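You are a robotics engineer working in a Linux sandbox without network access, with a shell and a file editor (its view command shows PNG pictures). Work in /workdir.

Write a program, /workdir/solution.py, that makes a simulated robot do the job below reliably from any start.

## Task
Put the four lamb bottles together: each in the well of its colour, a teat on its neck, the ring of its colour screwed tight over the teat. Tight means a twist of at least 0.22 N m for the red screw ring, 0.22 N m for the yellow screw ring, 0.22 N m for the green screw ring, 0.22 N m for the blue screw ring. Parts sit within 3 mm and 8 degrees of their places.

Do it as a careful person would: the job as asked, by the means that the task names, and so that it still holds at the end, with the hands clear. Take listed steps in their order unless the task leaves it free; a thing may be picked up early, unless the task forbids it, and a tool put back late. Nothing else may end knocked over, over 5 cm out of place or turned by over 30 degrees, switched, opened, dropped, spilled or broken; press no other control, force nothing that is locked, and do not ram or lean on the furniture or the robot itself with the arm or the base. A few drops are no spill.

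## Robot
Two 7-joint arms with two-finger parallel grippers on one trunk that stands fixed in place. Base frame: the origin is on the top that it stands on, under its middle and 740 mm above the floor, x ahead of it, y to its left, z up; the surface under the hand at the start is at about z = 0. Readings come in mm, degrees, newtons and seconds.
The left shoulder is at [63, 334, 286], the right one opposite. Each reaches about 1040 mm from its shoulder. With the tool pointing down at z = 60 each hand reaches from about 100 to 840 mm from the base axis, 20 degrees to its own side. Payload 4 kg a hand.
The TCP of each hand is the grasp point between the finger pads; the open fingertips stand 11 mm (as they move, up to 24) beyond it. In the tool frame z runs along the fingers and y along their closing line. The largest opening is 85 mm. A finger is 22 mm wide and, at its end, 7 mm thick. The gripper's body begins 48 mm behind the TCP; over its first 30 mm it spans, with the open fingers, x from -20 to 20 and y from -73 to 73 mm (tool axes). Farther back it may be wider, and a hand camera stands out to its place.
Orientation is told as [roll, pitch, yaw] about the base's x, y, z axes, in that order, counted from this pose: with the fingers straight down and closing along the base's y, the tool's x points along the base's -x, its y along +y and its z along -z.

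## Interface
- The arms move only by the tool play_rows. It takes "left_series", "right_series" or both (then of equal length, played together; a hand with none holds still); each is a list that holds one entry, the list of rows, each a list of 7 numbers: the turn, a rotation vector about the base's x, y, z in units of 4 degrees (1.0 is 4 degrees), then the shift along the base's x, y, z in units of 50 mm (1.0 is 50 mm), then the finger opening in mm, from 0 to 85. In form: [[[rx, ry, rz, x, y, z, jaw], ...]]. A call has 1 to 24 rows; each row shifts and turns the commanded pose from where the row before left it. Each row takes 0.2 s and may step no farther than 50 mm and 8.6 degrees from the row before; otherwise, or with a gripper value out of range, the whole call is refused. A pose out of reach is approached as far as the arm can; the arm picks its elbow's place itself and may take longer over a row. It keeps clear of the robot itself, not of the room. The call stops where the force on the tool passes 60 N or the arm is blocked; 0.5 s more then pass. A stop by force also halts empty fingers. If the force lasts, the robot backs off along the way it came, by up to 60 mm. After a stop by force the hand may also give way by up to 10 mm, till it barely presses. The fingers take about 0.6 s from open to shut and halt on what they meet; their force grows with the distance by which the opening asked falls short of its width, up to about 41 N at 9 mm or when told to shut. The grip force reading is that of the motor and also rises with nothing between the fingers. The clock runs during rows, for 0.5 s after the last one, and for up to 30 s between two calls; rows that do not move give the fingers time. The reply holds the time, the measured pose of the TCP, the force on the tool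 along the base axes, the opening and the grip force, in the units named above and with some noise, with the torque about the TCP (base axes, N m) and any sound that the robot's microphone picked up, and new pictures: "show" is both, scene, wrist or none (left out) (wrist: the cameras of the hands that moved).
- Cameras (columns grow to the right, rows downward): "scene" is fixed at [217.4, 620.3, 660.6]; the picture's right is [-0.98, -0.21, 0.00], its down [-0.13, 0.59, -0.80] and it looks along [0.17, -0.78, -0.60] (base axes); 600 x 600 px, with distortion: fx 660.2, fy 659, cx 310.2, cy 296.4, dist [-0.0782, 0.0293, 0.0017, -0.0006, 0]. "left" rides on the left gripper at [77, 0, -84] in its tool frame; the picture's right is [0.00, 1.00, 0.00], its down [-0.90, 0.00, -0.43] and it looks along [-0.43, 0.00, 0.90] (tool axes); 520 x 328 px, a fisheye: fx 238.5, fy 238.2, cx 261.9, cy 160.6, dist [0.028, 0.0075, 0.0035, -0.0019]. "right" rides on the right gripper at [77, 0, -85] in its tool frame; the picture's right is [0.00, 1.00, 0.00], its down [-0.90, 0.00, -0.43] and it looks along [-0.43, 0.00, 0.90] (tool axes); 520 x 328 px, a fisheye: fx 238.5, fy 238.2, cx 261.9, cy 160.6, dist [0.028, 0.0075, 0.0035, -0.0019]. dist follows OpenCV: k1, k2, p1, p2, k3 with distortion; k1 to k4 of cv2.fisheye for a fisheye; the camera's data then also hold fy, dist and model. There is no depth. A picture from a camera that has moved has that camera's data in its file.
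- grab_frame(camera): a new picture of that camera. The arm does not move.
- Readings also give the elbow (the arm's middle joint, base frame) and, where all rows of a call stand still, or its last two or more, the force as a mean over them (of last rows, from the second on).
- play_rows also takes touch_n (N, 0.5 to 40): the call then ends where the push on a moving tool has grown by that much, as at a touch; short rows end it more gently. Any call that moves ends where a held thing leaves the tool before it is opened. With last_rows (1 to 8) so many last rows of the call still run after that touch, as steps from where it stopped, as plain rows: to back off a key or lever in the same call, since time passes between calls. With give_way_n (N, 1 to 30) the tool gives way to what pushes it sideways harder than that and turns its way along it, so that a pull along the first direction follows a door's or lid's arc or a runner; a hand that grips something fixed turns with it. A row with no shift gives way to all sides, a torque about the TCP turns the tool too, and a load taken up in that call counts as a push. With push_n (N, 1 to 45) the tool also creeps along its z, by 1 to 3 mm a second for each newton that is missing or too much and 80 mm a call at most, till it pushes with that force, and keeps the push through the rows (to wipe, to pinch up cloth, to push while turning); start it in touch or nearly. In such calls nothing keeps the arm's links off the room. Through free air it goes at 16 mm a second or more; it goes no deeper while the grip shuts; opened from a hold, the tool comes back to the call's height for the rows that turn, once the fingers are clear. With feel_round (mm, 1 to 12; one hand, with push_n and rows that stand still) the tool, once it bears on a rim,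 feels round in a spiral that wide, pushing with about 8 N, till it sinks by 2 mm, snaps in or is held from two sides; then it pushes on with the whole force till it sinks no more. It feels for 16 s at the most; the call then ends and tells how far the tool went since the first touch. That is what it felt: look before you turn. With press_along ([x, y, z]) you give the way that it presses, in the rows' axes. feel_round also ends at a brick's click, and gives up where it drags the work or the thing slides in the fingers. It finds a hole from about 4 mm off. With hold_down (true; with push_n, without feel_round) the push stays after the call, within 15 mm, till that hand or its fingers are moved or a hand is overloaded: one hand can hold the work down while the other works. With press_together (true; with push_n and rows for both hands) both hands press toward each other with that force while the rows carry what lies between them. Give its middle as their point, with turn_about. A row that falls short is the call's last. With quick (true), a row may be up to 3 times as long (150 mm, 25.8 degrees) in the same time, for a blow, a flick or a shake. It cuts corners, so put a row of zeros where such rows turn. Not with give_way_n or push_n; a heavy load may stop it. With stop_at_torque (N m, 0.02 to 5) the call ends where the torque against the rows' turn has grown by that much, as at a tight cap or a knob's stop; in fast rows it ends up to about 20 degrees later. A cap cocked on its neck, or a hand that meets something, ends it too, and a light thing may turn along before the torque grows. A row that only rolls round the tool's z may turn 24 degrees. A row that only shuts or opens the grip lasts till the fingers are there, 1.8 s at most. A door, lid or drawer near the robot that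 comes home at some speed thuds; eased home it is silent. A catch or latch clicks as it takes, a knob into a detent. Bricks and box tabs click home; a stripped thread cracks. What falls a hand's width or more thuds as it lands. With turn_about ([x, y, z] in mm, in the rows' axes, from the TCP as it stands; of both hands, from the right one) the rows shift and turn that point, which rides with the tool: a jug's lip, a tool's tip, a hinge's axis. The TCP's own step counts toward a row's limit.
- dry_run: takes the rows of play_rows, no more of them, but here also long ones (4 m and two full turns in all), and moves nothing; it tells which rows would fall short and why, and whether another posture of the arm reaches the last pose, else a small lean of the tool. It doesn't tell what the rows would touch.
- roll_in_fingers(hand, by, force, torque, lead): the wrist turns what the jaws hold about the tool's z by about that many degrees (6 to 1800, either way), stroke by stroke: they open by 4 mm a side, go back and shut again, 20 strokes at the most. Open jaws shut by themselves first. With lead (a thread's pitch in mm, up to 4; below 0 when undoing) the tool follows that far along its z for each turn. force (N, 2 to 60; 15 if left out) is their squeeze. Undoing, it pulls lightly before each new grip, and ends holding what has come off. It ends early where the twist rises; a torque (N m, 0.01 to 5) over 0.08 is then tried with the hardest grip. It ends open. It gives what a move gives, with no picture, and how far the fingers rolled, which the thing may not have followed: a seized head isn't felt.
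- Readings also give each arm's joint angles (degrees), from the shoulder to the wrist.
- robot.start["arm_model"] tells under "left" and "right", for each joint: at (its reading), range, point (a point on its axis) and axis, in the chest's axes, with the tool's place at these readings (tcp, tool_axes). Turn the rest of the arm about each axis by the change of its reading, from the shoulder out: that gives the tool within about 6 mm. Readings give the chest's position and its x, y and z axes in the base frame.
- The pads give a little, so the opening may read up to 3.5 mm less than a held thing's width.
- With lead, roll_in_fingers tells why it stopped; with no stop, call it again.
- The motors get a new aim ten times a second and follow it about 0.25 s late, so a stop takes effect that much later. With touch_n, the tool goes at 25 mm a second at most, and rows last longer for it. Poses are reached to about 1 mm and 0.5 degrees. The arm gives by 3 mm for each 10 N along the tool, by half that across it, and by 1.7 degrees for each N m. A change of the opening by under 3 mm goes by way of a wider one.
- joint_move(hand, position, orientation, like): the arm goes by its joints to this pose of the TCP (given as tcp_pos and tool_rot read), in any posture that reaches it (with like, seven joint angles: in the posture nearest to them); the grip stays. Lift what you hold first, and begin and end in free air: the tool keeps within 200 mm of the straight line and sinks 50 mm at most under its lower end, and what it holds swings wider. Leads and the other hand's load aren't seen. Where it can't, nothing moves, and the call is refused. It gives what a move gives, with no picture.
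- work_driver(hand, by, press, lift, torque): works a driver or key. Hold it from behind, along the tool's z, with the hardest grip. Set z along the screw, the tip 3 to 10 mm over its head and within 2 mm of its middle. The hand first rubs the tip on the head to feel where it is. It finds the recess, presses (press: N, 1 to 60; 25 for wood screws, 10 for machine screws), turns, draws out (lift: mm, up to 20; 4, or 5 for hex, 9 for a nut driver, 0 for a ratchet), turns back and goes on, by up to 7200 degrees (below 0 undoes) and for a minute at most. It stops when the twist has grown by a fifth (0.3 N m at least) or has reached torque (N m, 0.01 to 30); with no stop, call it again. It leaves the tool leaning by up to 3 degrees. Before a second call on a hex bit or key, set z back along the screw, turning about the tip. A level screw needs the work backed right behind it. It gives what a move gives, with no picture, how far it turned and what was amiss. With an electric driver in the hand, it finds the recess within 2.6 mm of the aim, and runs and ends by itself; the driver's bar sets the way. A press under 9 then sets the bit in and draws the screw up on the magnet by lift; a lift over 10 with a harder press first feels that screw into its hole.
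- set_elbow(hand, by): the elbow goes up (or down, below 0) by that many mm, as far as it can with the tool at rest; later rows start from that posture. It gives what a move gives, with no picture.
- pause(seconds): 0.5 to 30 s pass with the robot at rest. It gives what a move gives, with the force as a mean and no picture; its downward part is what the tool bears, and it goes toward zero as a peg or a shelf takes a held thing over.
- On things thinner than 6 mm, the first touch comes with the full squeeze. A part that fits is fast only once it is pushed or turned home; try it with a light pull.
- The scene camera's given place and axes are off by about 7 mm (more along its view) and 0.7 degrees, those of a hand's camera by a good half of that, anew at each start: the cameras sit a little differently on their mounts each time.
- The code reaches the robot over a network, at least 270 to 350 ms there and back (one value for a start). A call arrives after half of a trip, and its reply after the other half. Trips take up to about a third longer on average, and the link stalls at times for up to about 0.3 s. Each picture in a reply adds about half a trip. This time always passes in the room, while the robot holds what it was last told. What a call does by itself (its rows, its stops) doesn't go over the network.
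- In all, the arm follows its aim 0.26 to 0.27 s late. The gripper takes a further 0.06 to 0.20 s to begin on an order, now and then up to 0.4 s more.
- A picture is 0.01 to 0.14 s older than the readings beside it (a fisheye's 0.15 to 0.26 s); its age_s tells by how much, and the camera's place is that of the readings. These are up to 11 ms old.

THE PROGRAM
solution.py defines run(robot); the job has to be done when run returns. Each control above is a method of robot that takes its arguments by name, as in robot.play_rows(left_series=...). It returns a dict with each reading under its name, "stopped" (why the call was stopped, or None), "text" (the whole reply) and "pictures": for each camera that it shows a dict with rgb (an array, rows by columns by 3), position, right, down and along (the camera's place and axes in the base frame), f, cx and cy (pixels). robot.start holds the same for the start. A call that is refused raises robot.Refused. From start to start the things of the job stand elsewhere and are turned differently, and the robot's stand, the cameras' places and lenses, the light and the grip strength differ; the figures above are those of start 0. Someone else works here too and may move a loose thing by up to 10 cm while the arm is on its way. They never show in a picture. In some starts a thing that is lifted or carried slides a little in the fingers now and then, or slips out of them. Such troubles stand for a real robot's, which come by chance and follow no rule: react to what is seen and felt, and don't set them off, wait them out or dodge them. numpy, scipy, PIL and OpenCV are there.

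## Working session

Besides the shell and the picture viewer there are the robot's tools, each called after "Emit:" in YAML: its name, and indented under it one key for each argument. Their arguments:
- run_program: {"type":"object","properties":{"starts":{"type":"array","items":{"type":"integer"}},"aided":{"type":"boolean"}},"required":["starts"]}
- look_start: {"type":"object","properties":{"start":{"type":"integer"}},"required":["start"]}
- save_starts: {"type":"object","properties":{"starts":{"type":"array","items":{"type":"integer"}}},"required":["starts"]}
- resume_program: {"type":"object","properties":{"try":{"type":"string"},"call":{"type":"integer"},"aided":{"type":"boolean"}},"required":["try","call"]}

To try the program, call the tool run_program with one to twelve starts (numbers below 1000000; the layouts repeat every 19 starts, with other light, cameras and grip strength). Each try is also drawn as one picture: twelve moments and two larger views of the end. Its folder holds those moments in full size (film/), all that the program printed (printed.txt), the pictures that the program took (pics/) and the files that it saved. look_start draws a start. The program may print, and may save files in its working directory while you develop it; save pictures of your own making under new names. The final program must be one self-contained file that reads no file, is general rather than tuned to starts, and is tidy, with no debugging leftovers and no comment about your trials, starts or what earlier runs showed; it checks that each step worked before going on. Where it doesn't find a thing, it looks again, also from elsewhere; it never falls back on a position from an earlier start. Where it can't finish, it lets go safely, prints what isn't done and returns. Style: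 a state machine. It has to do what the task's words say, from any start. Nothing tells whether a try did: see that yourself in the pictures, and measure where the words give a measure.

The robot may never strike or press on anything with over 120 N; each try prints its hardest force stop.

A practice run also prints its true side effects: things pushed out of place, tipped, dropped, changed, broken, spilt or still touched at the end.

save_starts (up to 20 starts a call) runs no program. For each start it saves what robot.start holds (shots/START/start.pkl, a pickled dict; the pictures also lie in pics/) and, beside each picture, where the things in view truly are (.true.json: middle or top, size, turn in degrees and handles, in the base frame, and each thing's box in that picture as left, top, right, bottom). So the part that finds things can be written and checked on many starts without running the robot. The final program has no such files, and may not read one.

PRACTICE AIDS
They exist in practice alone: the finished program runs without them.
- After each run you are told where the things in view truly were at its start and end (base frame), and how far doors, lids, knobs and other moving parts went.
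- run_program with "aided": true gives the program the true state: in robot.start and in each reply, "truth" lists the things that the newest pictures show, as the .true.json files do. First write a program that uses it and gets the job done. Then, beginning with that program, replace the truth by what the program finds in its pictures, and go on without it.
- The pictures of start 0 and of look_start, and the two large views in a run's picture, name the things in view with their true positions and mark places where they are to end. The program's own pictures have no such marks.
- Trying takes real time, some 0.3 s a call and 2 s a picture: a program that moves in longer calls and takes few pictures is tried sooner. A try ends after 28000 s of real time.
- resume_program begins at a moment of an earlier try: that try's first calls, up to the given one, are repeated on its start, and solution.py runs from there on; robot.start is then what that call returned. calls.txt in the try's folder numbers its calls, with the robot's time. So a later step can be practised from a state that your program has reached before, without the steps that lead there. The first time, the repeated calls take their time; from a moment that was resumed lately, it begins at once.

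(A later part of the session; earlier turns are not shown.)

```bash
cd /workdir; ls; wc -l src/*; ls runs; cat dev/build.sh; cat src/00_head.py src/10_view.py
```

```text
dev
pics
runs
shots
solution.py
src
start0
tmp
   98 src/00_head.py
  125 src/10_view.py
  204 src/20_shape.py
   82 src/30_rack.py
  303 src/40_workplace.py
  186 src/50_arm.py
  319 src/60_plan.py
  393 src/70_job.py
 1710 total
002_start4
003_start4
004_start4
005_start4
006_start4
007_start4
008_start4
cd /workdir; python3 - "$@" <<'P'
import glob,sys
t="\n\n".join(open(f).read() for f in sorted(glob.glob('src/*.py')))
open('dev/sol.py','w').write(t)
if sys.argv[1:]==['final']: open('solution.py','w').write(t)
elif sys.argv[1:]: open('solution.py','w').write(t+"\n\n"+"\n".join(open(f).read() for f in sys.argv[1:]))
P
"""Puts four lamb bottles together: bottles into their wells, teats on, rings screwed tight.

Units are millimetres, degrees, newtons and newton metres. A pose is a 4x4 matrix, in the base
frame unless its name says otherwise. A part's own frame has its origin in the middle of its foot
and z up its axis. The file runs from the bottom layer to the top one: geometry, seeing,
the model of the workplace, planning, the arms, and last the state machine that does the job.
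"""
import contextlib
import heapq
import itertools
from dataclasses import dataclass

import cv2
import numpy as np
from scipy.ndimage import map_coordinates
from scipy.spatial.transform import Rotation

HANDS = ("left", "right")
OTHER, RED, YELLOW, GREEN, BLUE, ORANGE, WOOD, PALE, DARK = range(9)
COLOUR_NAMES = {RED: "red", YELLOW: "yellow", GREEN: "green", BLUE: "blue"}
COLOURS = tuple(COLOUR_NAMES)

RACK_HALF = np.array([180.0, 49.0])
RACK_TOP = 50.2
WELL_PITCH = 88.0
WELL_FLOOR = 10.0
MARK_HALF = np.array([24.0, 7.0])
MARK_OFFSET = 38.2

FIXED = STILL = np.zeros(6)


# ---------------------------------------------------------------------------------------------
# Geometry
# ---------------------------------------------------------------------------------------------

def shift(x=0.0, y=0.0, z=0.0):
    pose = np.eye(4)
    pose[:3, 3] = x, y, z
    return pose


def turn(x=0.0, y=0.0, z=0.0):
    """The turn by a rotation vector."""
    pose = np.eye(4)
    pose[:3, :3] = cv2.Rodrigues(np.radians([float(x), float(y), float(z)]))[0]
    return pose


def flat_pose(x, y, yaw, z=0.0):
    return shift(x, y, z) @ turn(z=yaw)


def nudge(step):
    """The pose made of a shift (three numbers) and a rotation vector (three more)."""
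    return shift(*step[:3]) @ turn(*step[3:])


def inverse(pose):
    result = np.eye(4)
    result[:3, :3] = pose[:3, :3].T
    result[:3, 3] = -pose[:3, 3] @ pose[:3, :3]
    return result


def moved(pose, points):
    """Points moved by a pose; with a stack of poses, a stack of point sets."""
    origin = pose[:3, 3] if pose.ndim == 2 else pose[:, None, :3, 3]
    return np.asarray(points, float) @ pose[..., :3, :3].swapaxes(-1, -2) + origin


def turn_between(first, second):
    """The rotation vector, in the base's axes, that takes the first pose's axes to the second's."""
    return Rotation.from_matrix(second[:3, :3] @ first[:3, :3].T).as_rotvec(degrees=True)


def length(vectors):
    return np.linalg.norm(vectors, axis=-1)


def unit(vectors):
    return vectors / (length(vectors)[..., None] + 1e-12)


def apart(first, second):
    return float(length(first[:3, 3] - second[:3, 3]))


def heading(vector):
    return float(np.degrees(np.arctan2(vector[1], vector[0])))


def tilt_of(pose):
    return float(np.degrees(np.arccos(np.clip(pose[2, 2], -1, 1))))


def wrapped(angle):
    return (angle + 180.0) % 360.0 - 180.0
# ---------------------------------------------------------------------------------------------
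# Pictures
# ---------------------------------------------------------------------------------------------

WOOD_RGB = np.array([120.0, 99.0, 65.0], np.float32)


def hue_saturation_value(rgb):
    hsv = cv2.cvtColor(rgb / np.float32(255), cv2.COLOR_RGB2HSV)
    return (hsv[..., 0] + 40) % 360 - 40, hsv[..., 1], hsv[..., 2]


def balanced(rgb):
    """Takes out a camera's brightness and colour cast, going by the wood of the bench."""
    rgb = rgb.astype(np.float32)
    for low_hue, high_hue in ((28, 48), (33, 42)):
        sample = np.ascontiguousarray(rgb[::3, ::3])
        hue, saturation, value = hue_saturation_value(sample)
        wood = (hue > low_hue) & (hue < high_hue) & (abs(saturation - 0.47) < 0.12) & (value > 0.15)
        if wood.sum() > 200:
            rgb = rgb * (WOOD_RGB / np.median(sample[wood], axis=0))
    return rgb


def colour_classes(rgb):
    hue, saturation, value = hue_saturation_value(cv2.GaussianBlur(rgb, (0, 0), 0.6))
    classes = np.full(hue.shape, OTHER, np.uint8)
    classes[saturation < 0.28] = PALE
    classes[(saturation < 0.36) & (value < 0.24) | (value < 0.07)] = DARK
    for name, low_hue, high_hue, least_saturation, least_value in (
            (WOOD, 30, 44, 0.36, 0.1), (RED, -20, 15, 0.5, 0.1), (ORANGE, 15, 33, 0.59, 0.1),
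            (YELLOW, 37.5, 58, 0.61, 0.15), (GREEN, 85, 170, 0.3, 0.1), (BLUE, 195, 250, 0.3, 0.12)):
        classes[(hue >= low_hue) & (hue < high_hue) & (saturation > least_saturation)
                & (value > least_value)] = name
    return classes


class Camera:
    """What has been learnt about a camera: its true pose relative to the pose that it reports."""

    def __init__(self, name):
        self.name = name
        self.error = np.zeros(6)
        self.calibrated = False


class View:
    """One picture with its colour classes and the camera model that goes with it."""

    def __init__(self, picture, camera):
        self.camera = camera
        self.rgb = balanced(np.asarray(picture["rgb"]))
        self.classes = colour_classes(self.rgb)
        self.reported = shift(*picture["position"])
        axes = np.array([picture["right"], picture["down"], picture["along"]]).T
        self.reported[:3, :3] = Rotation.from_matrix(axes).as_matrix()
        self.focal = np.array([picture["f"], picture.get("fy", picture["f"])])
        self.centre = np.array([picture["cx"], picture["cy"]])
        self.fisheye = picture.get("model") == "fisheye"
        self.distortion = np.r_[picture.get("dist", []), np.zeros(5)][:5]

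    @property
    def pose(self):
        return self.reported @ nudge(self.camera.error)

    def _bend(self, local):
        """Where directions in the camera's frame land, in units of the focal length."""
        k = self.distortion
        if self.fisheye:
            radius = length(local[..., :2]) + 1e-9
            angle = np.minimum(np.arctan2(radius, local[..., 2]), 1.5)
            return local[..., :2] * (angle * np.polyval([*k[3::-1], 1], angle ** 2) / radius)[..., None]
        plane = np.clip(local[..., :2] / np.maximum(local[..., 2:], 1e-3), -1.5, 1.5)
        square = (plane ** 2).sum(-1, keepdims=True)
        skew = k[[3, 2]]
        return (plane * (np.polyval([k[4], k[1], k[0], 1], square) + 2 * (plane @ skew)[..., None])
                + square * skew)

    def project(self, points):
        return self._bend(moved(inverse(self.pose), points)) * self.focal + self.centre

    def rays(self, pixels):
        wanted = (np.asarray(pixels, float) - self.centre) / self.focal
        guess = wanted
        for _ in range(6):
            size = length(guess)[..., None] + 1e-9
            local = np.concatenate([guess, size / np.tan(size) if self.fisheye else size / size], -1)
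            guess = guess + wanted - self._bend(local)
        return unit(local) @ self.pose[:3, :3].T

    def on_level(self, pixels, height):
        """The points at this height that the pixels show."""
        eye, rays = self.pose[:3, 3], self.rays(pixels)
        return eye + rays * ((height - eye[2]) / np.minimum(rays[..., 2:], -0.02))

    def class_at(self, pixels):
        """Colour classes at pixels; beyond the picture's edge it is dark, like a finger."""
        column, row = np.rint(pixels[..., 0]).astype(int), np.rint(pixels[..., 1]).astype(int)
        rows, columns = self.classes.shape
        within = (column >= 0) & (column < columns) & (row >= 0) & (row < rows)
        return np.where(within, self.classes[row.clip(0, rows - 1), column.clip(0, columns - 1)], DARK)

    def blobs(self, colour):
        """The middle and the area of each patch of a colour."""
        mask = cv2.morphologyEx((self.classes == colour).astype(np.uint8), cv2.MORPH_OPEN,
                                cv2.getStructuringElement(cv2.MORPH_CROSS, (3, 3)))
        _, _, stats, middles = cv2.connectedComponentsWithStats(mask, connectivity=4)
        return [(middle, area) for middle, area in zip(middles[1:], stats[1:, 4]) if area >= 14]

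    def find_edges(self, colour, pixels, normals, reach):
        """Looks along each normal for where the colour ends: (found, offset in pixels)."""
        steps = np.arange(-reach - 1.5, reach + 1.6, 0.5)
        inside = self.class_at(pixels[:, None] + steps[:, None] * normals[:, None]) == colour
        ends = (inside[:, :-5] & inside[:, 1:-4] & inside[:, 2:-3]
                & ~inside[:, 3:-2] & ~inside[:, 4:-1] & ~inside[:, 5:])
        places = steps[2:-3] + 0.25
        rough = places[np.argmin(np.where(ends, abs(places), np.inf), axis=1)]
        fine = np.arange(-2.5, 2.6, 0.5)
        line = pixels[:, None] + (rough[:, None] + fine)[..., None] * normals[:, None]
        profile = np.stack([map_coordinates(self.rgb[..., channel], [line[..., 1], line[..., 0]],
                                            order=1, mode="nearest") for channel in range(3)], -1)
        change = unit(profile[:, -1] - profile[:, 0])
        slope = np.einsum("nsc,nc->ns", np.diff(profile, axis=1), change)
        weight = np.maximum(slope - 0.4 * slope.max(axis=1, keepdims=True), 1e-9)
        return ends.any(axis=1), rough + weight @ (fine[:-1] + 0.25) / weight.sum(axis=1)
```

```bash
cd /workdir; cat src/20_shape.py src/30_rack.py
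```

```text
# ---------------------------------------------------------------------------------------------
# The parts' shapes, and fitting them to pictures
# ---------------------------------------------------------------------------------------------

SECTORS = 40


def circle(radius, height):
    angles = np.arange(SECTORS) * 2 * np.pi / SECTORS
    return np.c_[radius * np.cos(angles), radius * np.sin(angles), np.full(SECTORS, height)]


def rounded_square(half, corner, height):
    flat = half - corner
    arc = np.radians([0.0, 22.5, 45.0, 67.5, 90.0])
    quarter = np.r_[half + 1j * flat * np.array([0, 1, 2]) / 3, flat * (1 + 1j) + corner * np.exp(1j * arc),
                    flat * np.array([2, 1]) / 3 + 1j * half]
    points = np.concatenate([quarter * 1j ** side for side in range(4)])
    return np.c_[points.real, points.imag, np.full(SECTORS, height)]


class Mesh:
    """A surface spanned between cross-sections; it is white but for the painted bands."""

    def __init__(self, sections, painted_bands=None):
        self.points = np.concatenate(sections)
        index = np.arange(len(self.points)).reshape(-1, SECTORS)
        beside = np.roll(index, -1, axis=1)
        self.faces = np.stack([index[:-1], beside[:-1], beside[1:], index[1:]], -1).reshape(-1, 4)
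        corners = self.points[self.faces]
        self.middles = corners.mean(axis=1)
        self.normals = np.cross(corners[:, 2] - corners[:, 0], corners[:, 3] - corners[:, 1])
        band = np.arange(len(self.faces)) // SECTORS
        self.painted = np.isin(band, band if painted_bands is None else painted_bands)
        upright = np.stack([index[:-1], index[1:], index[:-1], np.roll(index[:-1], 1, axis=1)], -1)
        level = np.stack([index[1:-1], beside[1:-1], index[:-2], index[1:-1]], -1)
        edges = np.concatenate([upright.reshape(-1, 4), level.reshape(-1, 4)])
        self.edge_ends, self.edge_faces = edges[:, :2], edges[:, 2:]


def bottle_mesh():
    body = [rounded_square(25.8, 8.0, height) for height in (2.0, *np.linspace(14.2, 85.4, 8), 98.4)]
    neck = [circle(14.8, height) for height in (112.4, 120.0, 128.0)]
    return Mesh([circle(0.1, 0.0), rounded_square(24.0, 7.0, 0.0), *body, (body[-1] + neck[0]) / 2, *neck,
                 circle(0.1, 128.0)], painted_bands=list(range(3, 10)))


def turned_mesh(*profile):
    return Mesh([circle(radius, height) for radius, height in profile])


@dataclass(frozen=True)
class Hold:
    """Where the fingers take a part."""
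    width: float
    height: float           # of the point on the part's axis that lies between the pads
    inset: float            # of that point from the fingertips
    lowest: float           # height on the part that the fingertips stay above
    opening: float          # of the fingers as they come and go


@dataclass(frozen=True, eq=False)
class Kind:
    name: str
    mesh: Mesh
    blocks: tuple           # (half width, corner radius, bottom, top) of boxes that enclose it
    resting_tilts: tuple    # of its axis, in the ways that it can rest on the bench
    upright_hold: Hold
    fallen_hold: Hold
    seat_height: float      # of its foot, once it is put in its place
    entry_height: float     # of its foot, just before the fit gets close
    seat_slack: float       # how much higher than the seat it may be let go
    seating_force: float
    seating_stride: float

    @property
    def height(self):
        return self.blocks[-1][3]


BOTTLE = Kind("bottle", bottle_mesh(), blocks=((26, 8, 0, 105), (15, 15, 105, 128)), resting_tilts=(0, 90),
              upright_hold=Hold(52, 83, 15, 50, 76), fallen_hold=Hold(52, 76, 15, 40, 76),
              seat_height=WELL_FLOOR, entry_height=RACK_TOP + 6, seat_slack=8.0, seating_force=8.0, seating_stride=3.5)
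TEAT = Kind("teat", turned_mesh((0.1, 0), (10.5, 0), (10.5, 6), (15, 6), (15, 8.4), (10.3, 8.4), (10.3, 15), (10.3, 21),
                                (8.2, 27), (6, 32.5), (6, 39), (6, 46), (6, 52.4), (4, 54.4), (0.1, 54.4)),
            blocks=((15, 15, 0, 24), (8, 8, 24, 54.4)), resting_tilts=(0, 101),
            upright_hold=Hold(12, 43, 11, 32, 38), fallen_hold=Hold(20.6, 18, 6, 9.5, 44),
            seat_height=132.0, entry_height=143.0, seat_slack=3.0, seating_force=4.0, seating_stride=1.5)
RING = Kind("ring", turned_mesh((12, 14.6), (15.6, 14.6), (15.6, 0), (20.4, 0), (20.4, 8), (20.4, 16.4), (19.4, 17.4),
                                (12, 17.4), (12, 14.6)),
            blocks=((20.4, 20.4, 0, 17.4),), resting_tilts=(0, 90, 180),
            upright_hold=Hold(40.3, 9.5, 7.5, 2, 58), fallen_hold=Hold(40.3, 8.7, 7.5, -20, 58),
            seat_height=135.0, entry_height=148.0, seat_slack=7.5, seating_force=4.0, seating_stride=1.5)
KINDS = (BOTTLE, TEAT, RING)
STACK_TOP = TEAT.seat_height + TEAT.height
TIGHT_RING_HEIGHT = 126.0
THREAD_PITCH = 3.0


class Drawing:
    """How a part in a given pose would look in a view, were nothing in front of it."""

    SCALE = 3

    def __init__(self, view, kind, colour, pose):
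        self.view, self.mesh, self.colour = view, kind.mesh, colour
        self.pixels = view.project(moved(pose, self.mesh.points)).clip(-100, 700)
        to_eye = moved(inverse(pose), view.pose[:3, 3]) - self.mesh.middles
        facing = (to_eye * self.mesh.normals).sum(axis=1) > 0
        self.shown = np.where(facing, np.where(self.mesh.painted, colour, PALE), OTHER)
        self.corner = np.floor(self.pixels.min(axis=0)) - 3
        size = (np.ceil(self.pixels.max(axis=0)) + 4 - self.corner).astype(int) * self.SCALE
        self.image = np.zeros(size[::-1], np.uint8)
        polygons = np.rint((self.pixels - self.corner) * self.SCALE * 16).astype(np.int32)[self.mesh.faces]
        order = np.argsort(-length(to_eye))
        for face in order[facing[order]]:
            cv2.fillConvexPoly(self.image, polygons[face], int(self.shown[face]), shift=4)

    def _drawn_at(self, pixels):
        column, row = np.rint((pixels - self.corner) * self.SCALE).astype(int).T
        return self.image[row, column]

    def area(self, colour):
        """The pixels of the picture that would show this colour."""
        return np.argwhere(self.image[::self.SCALE, ::self.SCALE] == colour)[:, ::-1] + self.corner

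    def covers(self, pixel):
        """Whether the pixel lies within the part's bounding box."""
        return bool(np.all((pixel >= self.pixels.min(axis=0)) & (pixel <= self.pixels.max(axis=0))))

    def share(self, observed=None):
        """The share of the part that the picture shows in its proper colours, or else in the given one."""
        hits = [self.view.class_at(self.area(colour)) == (colour if observed is None else observed)
                for colour in (self.colour, PALE)]
        return float(np.concatenate(hits + [[False]]).mean())

    def outline(self):
        """Visible borders of the colours: points of the part, their pixels, outward normals, colours."""
        sides = self.shown[self.mesh.edge_faces]
        border = sides[:, 0] != sides[:, 1]
        ends = self.mesh.edge_ends[border]
        colours = np.where((sides[border] == self.colour).any(axis=1), self.colour, PALE)
        pixels = self.pixels[ends].mean(axis=1)
        normals = unit((self.pixels[ends[:, 1]] - self.pixels[ends[:, 0]])[:, ::-1] * [1, -1])
        ahead, behind = (self._drawn_at(pixels + side * normals) == colours for side in (0.7, -0.7))
        normals[ahead] *= -1
        visible = ahead != behind
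        return self.mesh.points[ends].mean(axis=1)[visible], pixels[visible], normals[visible], colours[visible]

    def matched_outline(self, reach):
        """The outline's points, whether the picture has an edge near each, its pixel, its normal, its offset."""
        points, pixels, normals, colours = self.outline()
        found, offsets = np.zeros(len(points), bool), np.zeros(len(points))
        for colour in np.unique(colours):
            chosen = colours == colour
            found[chosen], offsets[chosen] = self.view.find_edges(colour, pixels[chosen], normals[chosen], reach)
        return points, found, pixels + offsets[:, None] * normals, normals, offsets

    def quality(self):
        """From 0 to 1: how well both the colours and the outline agree with the picture."""
        _, found, _, _, offsets = self.matched_outline(2.0)
        return self.share() * float(np.append(found & (abs(offsets) < 1.3), False).mean())


def fit_edges(views, placed, matched, freedom, reaches):
    """Finds the values for which a shape's outline lies on the edges in the views; returns its pose.

    placed(values) gives the pose, and matched(values, reach) the points, edges and normals of each
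    view. freedom says how far from zero each value may be expected (0: not at all).
    """
    basis = np.diag(np.asarray(freedom, float))[np.flatnonzero(freedom)]

    def misses(amounts):
        pose = placed(amounts @ basis)
        return np.concatenate([((view.project(moved(pose, points)) - edges) * normals).sum(axis=1)
                               for view, (points, edges, normals) in zip(views, matches)])

    amounts, identity = np.zeros(len(basis)), np.eye(len(basis))
    for reach in reaches:
        matches = matched(amounts @ basis, reach)
        for _ in range(3):
            miss = misses(amounts)
            slopes = np.stack([(misses(amounts + 0.01 * step) - miss) / 0.01 for step in identity], -1)
            weighted = slopes.T / (1 + (miss / (0.3 * reach)) ** 2)
            amounts = amounts - np.linalg.solve(weighted @ slopes + identity, weighted @ miss + amounts)
    return placed(amounts @ basis)


def fit_pose(views, kind, colour, pose, freedom, frame=None, reaches=(7.0, 4.0, 2.5, 2.0)):
    """Moves a part from a guessed pose till its outline lies on the edges in the views.

    It may shift and turn in the given frame; if there is none, in the base's axes about its middle.
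    """
    frame = shift(*moved(pose, [0, 0, kind.height / 2])) if frame is None else frame
    part_in_frame = inverse(frame) @ pose

    def placed(values):
        return frame @ nudge(values) @ part_in_frame

    def matched(values, reach):
        outlines = [Drawing(view, kind, colour, placed(values)).matched_outline(reach) for view in views]
        return [(points[found], edges[found], normals[found]) for points, found, edges, normals, _ in outlines]

    return fit_edges(views, placed, matched, freedom, reaches)
# ---------------------------------------------------------------------------------------------
# The rack: found by the eight painted marks beside its wells, which also calibrate the cameras
# ---------------------------------------------------------------------------------------------

def well_x(colour):
    return (COLOURS.index(colour) - 1.5) * WELL_PITCH


def mark_middles(colour):
    return np.array([[well_x(colour), side * MARK_OFFSET, RACK_TOP] for side in (-1, 1)])


def mark_outline(colour):
    """Points on the borders of a colour's two marks, with the ways along and out of the border."""
    border = [((along, side), (0, side)) for side in (-1, 1) for along in (-0.75, -0.25, 0.25, 0.75)]
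    border += [((side, across), (side, 0)) for side in (-1, 1) for across in (-0.4, 0.0, 0.4)]
    places, outward = np.pad(np.array(border, float), ((0, 0), (0, 0), (0, 1))).transpose(1, 0, 2)
    points = np.concatenate([middle + places * [*MARK_HALF, 0] for middle in mark_middles(colour)])
    outward = np.tile(outward, (2, 1))
    return points, np.cross(outward, [0, 0, 1]), outward


def match_marks(view, rack, reach):
    """The marks' border points that have an edge near them: points, edges, normals, offsets."""
    matches = []
    for colour in COLOURS:
        points, along, outward = mark_outline(colour)
        pixels, beside, outside = (view.project(moved(rack, points + step)) for step in (0, along, outward))
        normals = unit((beside - pixels)[:, ::-1] * [1, -1])
        normals *= np.sign(((outside - pixels) * normals).sum(axis=1, keepdims=True))
        found, offsets = view.find_edges(colour, pixels, normals, reach)
        matches.append([values[found] for values in (points, pixels + offsets[:, None] * normals, normals, offsets)])
    return [np.concatenate(values) for values in zip(*matches)]


def marks_seen(view, rack):
    """The share of all the marks' borders that the view shows just where they should be."""
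    return float((abs(match_marks(view, rack, 2.0)[3]) < 1.0).sum() / (len(COLOURS) * len(mark_outline(RED)[0])))


def fit_marks(views, rack, rack_freedom, camera_freedom, reaches=(7.0, 5.0, 3.0, 2.0)):
    """Adjusts the rack's pose and the error of the views' one camera till the marks fit; returns the pose."""
    camera = views[0].camera
    first_error = camera.error

    def placed(values):
        camera.error = first_error + values[6:]
        return rack @ nudge(values[:6])

    def matched(values, reach):
        return [match_marks(view, placed(values), reach)[:3] for view in views]

    return fit_edges(views, placed, matched, np.r_[rack_freedom, camera_freedom], reaches)


def rack_guesses(view):
    """Rack poses that would put two of its marks on two coloured patches of the view."""
    patches = [(colour, view.on_level(middle, RACK_TOP)) for colour in COLOURS
               for middle, _ in view.blobs(colour)]
    for (first_colour, first), (second_colour, second) in itertools.combinations(patches, 2):
        if second_colour - first_colour < 2:
            continue
        for first_mark, second_mark in itertools.product(mark_middles(first_colour), mark_middles(second_colour)):
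            if abs(length(second - first) / length(second_mark - first_mark) - 1) < 0.08:
                yaw = heading(second - first) - heading(second_mark - first_mark)
                yield flat_pose(*(first + second)[:2] / 2, yaw) @ shift(*-(first_mark + second_mark)[:2] / 2)


def find_rack(view):
    """The rack's likeliest pose in one view and the share of its marks that bear it out."""
    def likeness(rack):
        score = 0.0
        for colour in COLOURS:
            points, _, outward = mark_outline(colour)
            inside, outside = (view.class_at(view.project(moved(rack, points + step * outward))) for step in (-5, 6))
            score += np.mean((inside == colour) & (outside == WOOD))
        return score

    guesses = sorted(rack_guesses(view), key=likeness)[-3:]
    fits = [fit_marks([view], guess, [10, 10, 10, 0.5, 0.5, 5], FIXED) for guess in guesses]
    return max(((flat_pose(*rack[:2, 3], heading(rack[:, 0])), marks_seen(view, rack)) for rack in fits),
               key=lambda fit: fit[1], default=(None, 0.0))
```

```bash
cd /workdir; cat src/40_workplace.py
```

```text
# ---------------------------------------------------------------------------------------------
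# The workplace: what stands where
# ---------------------------------------------------------------------------------------------

# In the rack's frame: the part of the bench that belongs to this job, and the room for the arms.
BENCH_LOW, BENCH_HIGH = np.array([-600.0, -340.0]), np.array([800.0, 480.0])
ROOM_HIGH = np.array([900.0, 480.0])
CLUTTER_TOP = 290.0

CLOSE_RANGE, SIGHT_RANGE = 300.0, 560.0
POSSIBLE, LIKELY, CERTAIN = 0.3, 0.4, 0.65    # qualities of a fit

LEAFLET_HALF_WIDTH = 210.0
LEAFLET_LENGTH = 306.0
LEAFLET_LEAN = 30.0


@dataclass
class Solid:
    """A box with rounded upright edges, and the margin that the arms keep from it."""
    middle: np.ndarray
    half: tuple
    corner: float = 0.0
    margin: float = 0.0

    def distance(self, points):
        x, y, z = np.moveaxis(abs(moved(inverse(self.middle), points)) - self.half, -1, 0)
        side = np.hypot(np.maximum(x + self.corner, 0), np.maximum(y + self.corner, 0)) - self.corner
        side += np.minimum(np.maximum(x, y) + self.corner, 0)
        return np.hypot(np.maximum(side, 0), np.maximum(z, 0)) + np.minimum(np.maximum(side, z), 0)


def rod(start, end, radius, margin):
    way = np.subtract(end, start)
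    slope = np.degrees(np.arccos(unit(way)[2]))
    middle = shift(*(start + way / 2)) @ turn(z=heading(way)) @ turn(y=slope)
    return Solid(middle, (radius, radius, length(way) / 2), radius, margin)


def in_sight(eyes, points, solids):
    """Whether the straight lines from the eyes to the points miss all the solids."""
    lines = np.linspace(*np.broadcast_arrays(points, eyes), 70)
    return np.all([solid.distance(lines).min(axis=0) > 0 for solid in solids], axis=0)


def flat_poses(places):
    """The poses for rows of x, y and yaw."""
    poses = np.tile(np.eye(4), (len(places), 1, 1))
    poses[:, :3, :3] = Rotation.from_euler("z", places[:, 2], degrees=True).as_matrix()
    poses[:, :2, 3] = places[:, :2]
    return poses


def grid(*ranges):
    return np.stack(np.meshgrid(*ranges, indexing="ij"), -1).reshape(-1, len(ranges)).astype(float)


def find_leaflets(views, rack):
    """The poses of the lower edges of the white panels that lean behind the rack."""
    bottom = [(x, 0, 0, 0, 0, -1) for x in np.linspace(-0.9, 0.9, 8) * LEAFLET_HALF_WIDTH]
    sides = [(side * LEAFLET_HALF_WIDTH, 0, z, side, 0, 0) for side in (-1, 1) for z in (30, 80, 140, 200)]
    border, outward = np.split(np.array(bottom + sides), 2, axis=1)

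    def scores(places, gap):
        samples = moved(turn(x=-LEAFLET_LEAN), np.r_[border - gap * outward, border + gap * outward])
        points = moved(rack @ flat_poses(places), samples)
        total = 0
        for view in views:
            inside, outside = np.split(view.class_at(view.project(points)), 2, axis=1)
            total = total + ((inside == PALE) & (outside == WOOD)).sum(axis=1) - (inside == WOOD).sum(axis=1)
        return total

    places = grid(np.arange(-1100, 400, 25), np.arange(110, 400, 25), np.arange(-18, 19, 6))
    rough, leaflets = scores(places, 22.0), []
    while len(leaflets) < 2 and rough.max() >= 6:
        best = places[rough.argmax()]
        for gap in (12.0, 6.0):
            nearby = best + grid(*[np.arange(-3, 4)] * 3) * [gap / 2, gap / 2, gap / 8]
            fine = scores(nearby, gap)
            best = nearby[fine == fine.max()].mean(axis=0)
        leaflets.append(rack @ flat_pose(*best))
        rough[abs(places[:, 0] - best[0]) < 2 * LEAFLET_HALF_WIDTH] = 0
    return leaflets


@dataclass(eq=False)
class Part:
    kind: Kind
    colour: int
    pose: np.ndarray
    view: View = None       # the one that the pose was taken from
    quality: float = 0.0    # of the fit to that view

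    @property
    def name(self):
        return f"{COLOUR_NAMES.get(self.colour, 'rubber')} {self.kind.name}"

    @property
    def middle(self):
        return moved(self.pose, [0, 0, self.kind.height / 2])

    @property
    def heights(self):
        """Those of its lowest and of its highest point."""
        heights = moved(self.pose, self.kind.mesh.points)[:, 2]
        return heights.min(), heights.max()

    @property
    def upright(self):
        return tilt_of(self.pose) < 20

    @property
    def hold(self):
        return self.kind.upright_hold if self.upright else self.kind.fallen_hold

    def solids(self):
        return [Solid(self.pose @ shift(z=(low + high) / 2), (half, half, (high - low) / 2), corner, 3.0)
                for half, corner, low, high in self.kind.blocks]

    def drawn(self, view):
        return Drawing(view, self.kind, self.colour, self.pose)

    def range_in(self, view):
        return float(length(view.pose[:3, 3] - self.middle))

    def refitted(self, view):
        """The same part, slid and turned on what it rests on till it fits the view."""
        yaw_freedom = 15 if self.kind is BOTTLE or 20 < tilt_of(self.pose) < 160 else 0
        pose = fit_pose([view], self.kind, self.colour, self.pose, [10, 10, 0, 0, 0, yaw_freedom])
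        doubt = 0.0 if self.upright else 0.1
        return Part(self.kind, self.colour, pose, view, Drawing(view, self.kind, self.colour, pose).quality() - doubt)


def resting_guesses(view, kind, colour, tilt, pixel, area, level):
    """Parts that rest at a level with this tilt and would show as a patch of this place and size."""
    if 0 < tilt < 180:
        yaws = range(0, 360, 30)
    else:
        yaws = (0, 22, 45, 67) if kind is BOTTLE else (0,)
    for yaw in yaws:
        part = Part(kind, colour, turn(z=yaw) @ turn(y=tilt) @ shift(z=-kind.height / 2))
        anchor = view.on_level(pixel, level - part.heights[0])
        part.pose = shift(*anchor) @ part.pose
        patch = part.drawn(view).area(colour)
        if 0.4 * len(patch) < area < 2.0 * len(patch):
            part.pose = shift(*(anchor - view.on_level(patch.mean(axis=0), anchor[2]))) @ part.pose
            yield part


def explain_patch(view, colour, pixel, area, level):
    """The parts that could make a patch of colour, fitted to it; the fallen ones only if need be."""
    kinds = (TEAT,) if colour == ORANGE else (BOTTLE, RING)
    fits = []
    for tilt, kind in sorted(((tilt, kind) for kind in kinds for tilt in kind.resting_tilts), key=lambda way: way[0]):
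        guesses = sorted(resting_guesses(view, kind, colour, tilt, pixel, area, level),
                         key=lambda guess: guess.drawn(view).share())
        fits += [guess.refitted(view) for guess in guesses[-2:]]
        if any(fit.quality > CERTAIN for fit in fits):
            break
    return fits


def best_fit(parts, least_quality):
    return max((part for part in parts if part.quality > least_quality), key=lambda part: part.quality, default=None)


class Workplace:
    """All that is known about the bench; every view brings it up to date."""

    def __init__(self):
        self.rack = None
        self.leaflets = []
        self.loose = []
        self.seated = {}        # by kind and the colour of the well
        self.tight = set()      # colours of the wells
        self.unsearched = np.zeros((0, 3))

    def seat(self, kind, well):
        height = TIGHT_RING_HEIGHT if kind is RING and well in self.tight else kind.seat_height
        return self.rack @ shift(well_x(well), 0, height)

    def seat_in_view(self, kind, well, view):
        """The seat as a view from just above it shows it: by the rack's marks, or by the part beneath."""
        if kind is BOTTLE:
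            rack = fit_marks([view], self.rack, [1, 1, 0, 0, 0, 0.3], FIXED, (3.0, 2.0))
            return rack @ shift(well_x(well), 0, kind.seat_height)
        beneath = self.stack(well)[-1]
        pose = fit_pose([view], beneath.kind, beneath.colour, beneath.pose, [0.5, 0.5, 0, 0, 0, 0], None, (3.0, 2.0))
        return shift(*pose[:2, 3], kind.seat_height)

    def seated_in_view(self, kind, well, view):
        """The part that the view shows sitting in this place, or None."""
        colour, seat = ORANGE if kind is TEAT else well, self.seat(kind, well)
        pose = fit_pose([view], kind, colour, seat, [1, 1, 4 * (kind is RING), 0, 0, 2 * (kind is BOTTLE)])
        drawing = Drawing(view, kind, colour, pose)
        in_place = length(pose[:2, 3] - seat[:2, 3]) < 3.5 and abs(pose[2, 3] - seat[2, 3]) < 7
        return Part(kind, colour, pose, view, drawing.quality()) if in_place and drawing.share() > 0.5 else None

    def note_seated(self, part, well):
        self.seated[part.kind, well] = part
        if part.kind is not TEAT or not self.vacancies(TEAT):
            self.loose = [other for other in self.loose if other.name != part.name]

    def stack(self, well):
        return [self.seated[kind, well] for kind in KINDS if (kind, well) in self.seated]

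    def vacancies(self, kind):
        """The wells that are ready for a part of this kind."""
        return [well for well in COLOURS if len(self.stack(well)) == KINDS.index(kind)]

    def wells_for(self, part):
        return [well for well in self.vacancies(part.kind) if part.colour in (well, ORANGE)]

    def lacks(self, kind):
        """Whether a part of this kind is wanted that has not been found."""
        colours = [part.colour for part in self.loose if part.kind is kind]
        wells = self.vacancies(kind)
        return len(colours) < len(wells) or kind is not TEAT and not set(wells) <= set(colours)

    def loose_top(self):
        """How high a part may stand that is still about, wherever it has been moved to."""
        about = [kind.height for kind in KINDS if any((kind, well) not in self.seated for well in COLOURS)]
        return max([RACK_TOP, *about])

    def top_near(self, point):
        """The height of the tallest thing that a hand must clear as it leaves a point."""
        near = [part.heights[1] for part in self.seated.values() if length((part.middle - point)[:2]) < 120]
        return max([self.loose_top(), *near])

    def on_bench(self, point):
        place = moved(inverse(self.rack), point)[:2]
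        return bool(np.all((place > BENCH_LOW) & (place < BENCH_HIGH)))

    def fixtures(self):
        """The solids of all but the parts."""
        if self.rack is None:
            return []
        far = 2000.0
        solids = [Solid(self.rack, (*RACK_HALF, RACK_TOP), margin=2.0),
                  Solid(self.rack @ shift(x=BENCH_LOW[0] - far), (far, far, CLUTTER_TOP)),
                  Solid(self.rack @ shift(x=ROOM_HIGH[0] + far), (far, far, far)),
                  Solid(self.rack @ shift(y=ROOM_HIGH[1] + far), (far, far, far))]
        for leaflet in self.leaflets:
            solids.append(Solid(leaflet @ turn(x=-LEAFLET_LEAN) @ shift(0, 80, LEAFLET_LENGTH / 2),
                                (LEAFLET_HALF_WIDTH, 80, LEAFLET_LENGTH / 2), margin=10.0))
        return solids

    def part_solids(self, ignored=()):
        return [solid for part in (*self.loose, *self.seated.values()) if part not in ignored
                for solid in part.solids()]

    def bench_spots(self, spacing, border):
        """A grid of points just above the bench."""
        return moved(self.rack, grid(*map(np.arange, BENCH_LOW + border, BENCH_HIGH - border, [spacing] * 2), [15]))

    def start_search(self, near):
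        """Has the whole bench looked over anew, beginning at a point."""
        spots = self.bench_spots(60.0, 30.0)
        spots = spots[np.min([solid.distance(spots) for solid in self.fixtures()], axis=0) > 5]
        self.unsearched = spots[np.argsort(length(spots - near))]

    def take_in(self, view, robot_solids):
        """Checks the known parts against a view, and adds those that it shows anew."""
        eye, blinds = view.pose[:3, 3], self.fixtures() + self.part_solids(self.loose) + robot_solids
        patches = [(colour, *blob) for colour in (*COLOURS, ORANGE) for blob in view.blobs(colour)]
        patches.sort(key=lambda patch: -patch[2])
        known, self.loose = self.loose, []
        for part in known:
            self._add(self._followed(part, view, patches, blinds))
        for colour, pixel, area in patches:
            anchor = view.on_level(pixel, 20.0)
            explained = any(part.colour == colour and part.drawn(view).covers(pixel) for part in self.loose)
            if not explained and self.on_bench(anchor) and in_sight(eye, anchor, blinds):
                self._add(best_fit(explain_patch(view, colour, pixel, area, 0.0), LIKELY))
        spots = self.unsearched
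        around = spots[:, None] + grid((-35, 35), (-35, 35), [0])
        covered = (view.class_at(view.project(around)) != DARK).all(axis=1) & (length(spots - eye) < SIGHT_RANGE)
        self.unsearched = spots[~(covered & in_sight(eye, spots, blinds))]

    @staticmethod
    def _followed(part, view, patches, blinds):
        """The part as it is known after this view; None if the view shows bare wood in its place."""
        drawing = part.drawn(view)
        if drawing.share() > 0.2 and part.range_in(view) < max(CLOSE_RANGE, part.range_in(part.view)):
            fits = [part.refitted(view)]
            for colour, pixel, area in patches:
                if fits[0].quality < CERTAIN and colour == part.colour and drawing.covers(pixel):
                    fits += explain_patch(view, colour, pixel, area, 0.0)
            if best_fit(fits, POSSIBLE) is not None:
                return best_fit(fits, POSSIBLE)
        gone = (part.range_in(view) < SIGHT_RANGE and drawing.share(WOOD) > 0.6
                and in_sight(view.pose[:3, 3], part.middle, blinds))
        return None if gone else part

    def _add(self, part):
        """Of two sightings in one place, the one from nearer by is kept."""
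        if part is None or (part.kind, part.colour) in self.seated:
            return
        sight = part.range_in(part.view)
        rivals = [other for other in self.loose if other.colour == part.colour
                  and length(other.middle - part.middle) < 0.05 * max(other.range_in(other.view), sight, 450)]
        if all(sight < other.range_in(other.view) for other in rivals):
            self.loose = [other for other in self.loose if other not in rivals] + [part]
```

```bash
cd /workdir; cat src/50_arm.py
```

```text
# ---------------------------------------------------------------------------------------------
# The arms: their build, and how they are driven
# ---------------------------------------------------------------------------------------------

UPPER_ARM, FOREARM, WRIST_TO_TCP, ELBOW_OFFSET = 420.8, 314.4, 309.5, 12.4
LINK_RADIUS = 47.0
PAD_HALF_WIDTH = 11.0
JOINT_LOW = np.array([-170.0, -120.0, -170.0, 10.0, -160.0, 3.0, -160.0])
JOINT_HIGH = np.array([170.0, 120.0, 170.0, 143.5, 160.0, 112.0, 160.0])
CAMERA_IN_TOOL = np.array([77.0, 0.0, -84.0])
WIDE_OPEN = 85.0
ROW_TURN, ROW_SHIFT, ROWS_A_CALL = 4.0, 50.0, 24


class Setback(Exception):
    """A step did not go as planned."""


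def fingertip_reach(opening):
    """How far the fingertips stand beyond the TCP."""
    return float(np.sqrt(57.15 ** 2 - (opening / 2 - 5.3) ** 2) - 32.7)


def hand_spheres(opening):
    """Spheres (x, y, z and radius, in the tool's frame) that stand for the hand and its camera."""
    tip, half = fingertip_reach(opening), opening / 2
    finger = np.array([(x, half + 3.5, tip - 4.5, 4.5) for x in (-7, 0, 7)]
                      + [(x, half + 6.5, tip - back, 7.5) for x in (-5, 5) for back in (14, 28)]
                      + [(0, half + 12, tip - 52, 20), (0, 36 + half / 3, -70, 24), (48, 24, -163, 26)])
    body = [(0, 0, -85, 37), (0, 0, -120, 44), (0, 0, -170, 46), (0, 0, -220, 46), (0, 0, -270, 48),
            (88, 0, -105, 29), (55, 0, -135, 22)]
    return np.r_[finger, finger * [1, -1, 1, 1], body]


def tool_pose(yaw, lean):
    """The tool at the origin: pointing down, leant about its closing line, and turned about the vertical."""
    return turn(z=yaw) @ turn(y=180 + lean)


def yaw_of(pose):
    return heading(pose[:, 1]) - 90


def lean_of(pose):
    return float(np.degrees(np.arctan2(pose[2, 0], -pose[2, 2])))


def raised(poses, by):
    poses = np.array(poses)
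    poses[..., 2, 3] += by
    return poses


def straight_steps(start, end, stride):
    way = np.r_[end[:3, 3] - start[:3, 3], turn_between(start, end)]
    count = int(max(length(way[:3]) / stride, length(way[3:]) / 6.0)) + 1
    return [way / count] * count


def screwing_steps(start, centre, angle, stride):
    """The steps that take the tool clockwise round a vertical axis, sinking with the thread."""
    count = int(abs(angle) / stride) + 1
    path = [moved(shift(z=-THREAD_PITCH * turned / 360) @ turn(z=-turned), start[:3, 3] - centre)
            for turned in np.linspace(0, angle, count + 1)]
    return [np.r_[step, 0, 0, -angle / count] for step in np.diff(path, axis=0)]


class Link:
    """The connection to the robot, with its latest readings."""

    def __init__(self, robot):
        self.robot = robot
        self.readings = dict(robot.start)

    def call(self, control, **arguments):
        try:
            reply = getattr(self.robot, control)(**arguments)
        except self.robot.Refused as refusal:
            raise Setback(f"{control} was refused: {refusal}") from refusal
        self.readings.update(reply)
        return reply

    def view(self, camera):
        return View(self.call("grab_frame", camera=camera.name)["pictures"][camera.name], camera)


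class Arm:
    def __init__(self, link, hand):
        self.link, self.hand, self.camera = link, hand, Camera(hand)
        self.side = side = 1.0 if hand == "left" else -1.0
        self.joint_signs = np.array([-side, 1, side, 1, side, 1, side])
        column, shoulder = link.readings["arm_model"][hand]["point"][:2]
        self.shoulder = np.add(link.readings["chest position"], [*column[:2], shoulder[2]])
        self.jaw = min(self.opening, WIDE_OPEN)
        self.load = None        # the part in the hand, with its pose in the tool's frame

    def _reading(self, name):
        return np.array(self.link.readings[f"{self.hand}_{name}"], float)

    @property
    def pose(self):
        pose = shift(*self._reading("tcp_pos"))
        pose[:3, :3] = Rotation.from_euler("xyz", self._reading("tool_rot"), degrees=True).as_matrix()
        return pose @ turn(y=180)

    @property
    def joints(self):
        return self._reading("joint angles")

    @property
    def opening(self):
        return float(self._reading("opening"))

    @property
    def twist(self):
        """The torque about the vertical with which the work resists being screwed down."""
        return float(self._reading("moment")[2])

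    @property
    def holds_load(self):
        return self.opening > self.load.kind.upright_hold.width / 2

    @property
    def carried(self):
        """The load, with its pose in the base frame."""
        return Part(self.load.kind, self.load.colour, self.pose @ self.load.pose)

    def forward(self, joints):
        """The elbows, the wrists and the tool's poses for rows of joint angles."""
        angles = np.atleast_2d(joints) * self.joint_signs
        upper = Rotation.from_euler("ZY", angles[:, :2], degrees=True)
        fore = upper * Rotation.from_euler("ZY", angles[:, 2:4], degrees=True)
        tool = fore * Rotation.from_euler("ZYZ", angles[:, 4:] + [0, 0, 180], degrees=True)
        elbows = self.shoulder + upper.apply([0, self.side * ELBOW_OFFSET, UPPER_ARM])
        wrists = elbows + fore.apply([0, -self.side * ELBOW_OFFSET, FOREARM])
        poses = np.tile(np.eye(4), (len(angles), 1, 1))
        poses[:, :3, :3], poses[:, :3, 3] = tool.as_matrix(), wrists + tool.apply([0, 0, WRIST_TO_TCP])
        return elbows, wrists, poses

    def postures(self, poses):
        """The joint angles for a stack of tool poses, with the elbow up, and which of them are in range."""
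        x, y, z = (poses[:, :3, 3] - WRIST_TO_TCP * poses[:, :3, 2] - self.shoulder).T
        cosine = (x ** 2 + y ** 2 + z ** 2 - UPPER_ARM ** 2 - FOREARM ** 2) / (2 * UPPER_ARM * FOREARM)
        bend, swing = np.arccos(cosine.clip(-1, 1)), np.arctan2(y, x)
        lift = np.arctan2(np.hypot(x, y), z) - np.arctan2(FOREARM * np.sin(bend), UPPER_ARM + FOREARM * np.cos(bend))
        fore = Rotation.from_euler("ZY", np.c_[swing, lift + bend]).as_matrix()
        wrist = fore.swapaxes(1, 2) @ poses[:, :3, :3]
        joints = np.degrees(np.c_[swing, lift, 0 * swing, bend, np.arctan2(wrist[:, 1, 2], wrist[:, 0, 2]),
                                  np.arccos(wrist[:, 2, 2].clip(-1, 1)), np.arctan2(-wrist[:, 2, 1], wrist[:, 2, 0])])
        joints *= self.joint_signs
        return joints, np.all((joints > JOINT_LOW) & (joints < JOINT_HIGH), axis=1)

    def move_joints(self, joints):
        pose = self.forward(joints)[2][0]
        orientation = Rotation.from_matrix((pose @ turn(y=180))[:3, :3]).as_euler("xyz", degrees=True)
        reply = self.link.call("joint_move", hand=self.hand, position=pose[:3, 3].tolist(),
                               orientation=orientation.tolist(), like=joints.tolist())
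        self._check_arrival(pose, reply["stopped"])

    def play(self, steps, jaw=None, **options):
        """Plays steps (a shift and a rotation vector each); returns why they were stopped, or None."""
        self.jaw = self.jaw if jaw is None else float(jaw)
        rows = [[*(step[3:] / ROW_TURN).tolist(), *(step[:3] / ROW_SHIFT).tolist(), self.jaw]
                for step in np.array(steps, float)]
        for first in range(0, len(rows), ROWS_A_CALL):
            series = {f"{self.hand}_series": [rows[first:first + ROWS_A_CALL]]}
            stopped = self.link.call("play_rows", **series, **options)["stopped"]
            if stopped:
                return stopped
        return None

    def move_straight(self, pose):
        self._check_arrival(pose, self.play(straight_steps(self.pose, pose, 22.0)))

    def lower_to(self, pose, force, stride):
        """Moves over a pose and then down to it, or till something is touched; returns whether it was."""
        over = raised(pose, self.pose[2, 3] - pose[2, 3])
        steps = straight_steps(self.pose, over, 5.0) + straight_steps(over, pose, stride)
        return self.play(steps, touch_n=force) is not None

    def set_jaw(self, opening):
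        self.play([STILL] * 3, jaw=opening)

    def _check_arrival(self, pose, stopped):
        if stopped or apart(self.pose, pose) > 4 or length(turn_between(self.pose, pose)) > 3:
            raise Setback(f"the {self.hand} hand fell short: {stopped or 'out of reach'}")
```

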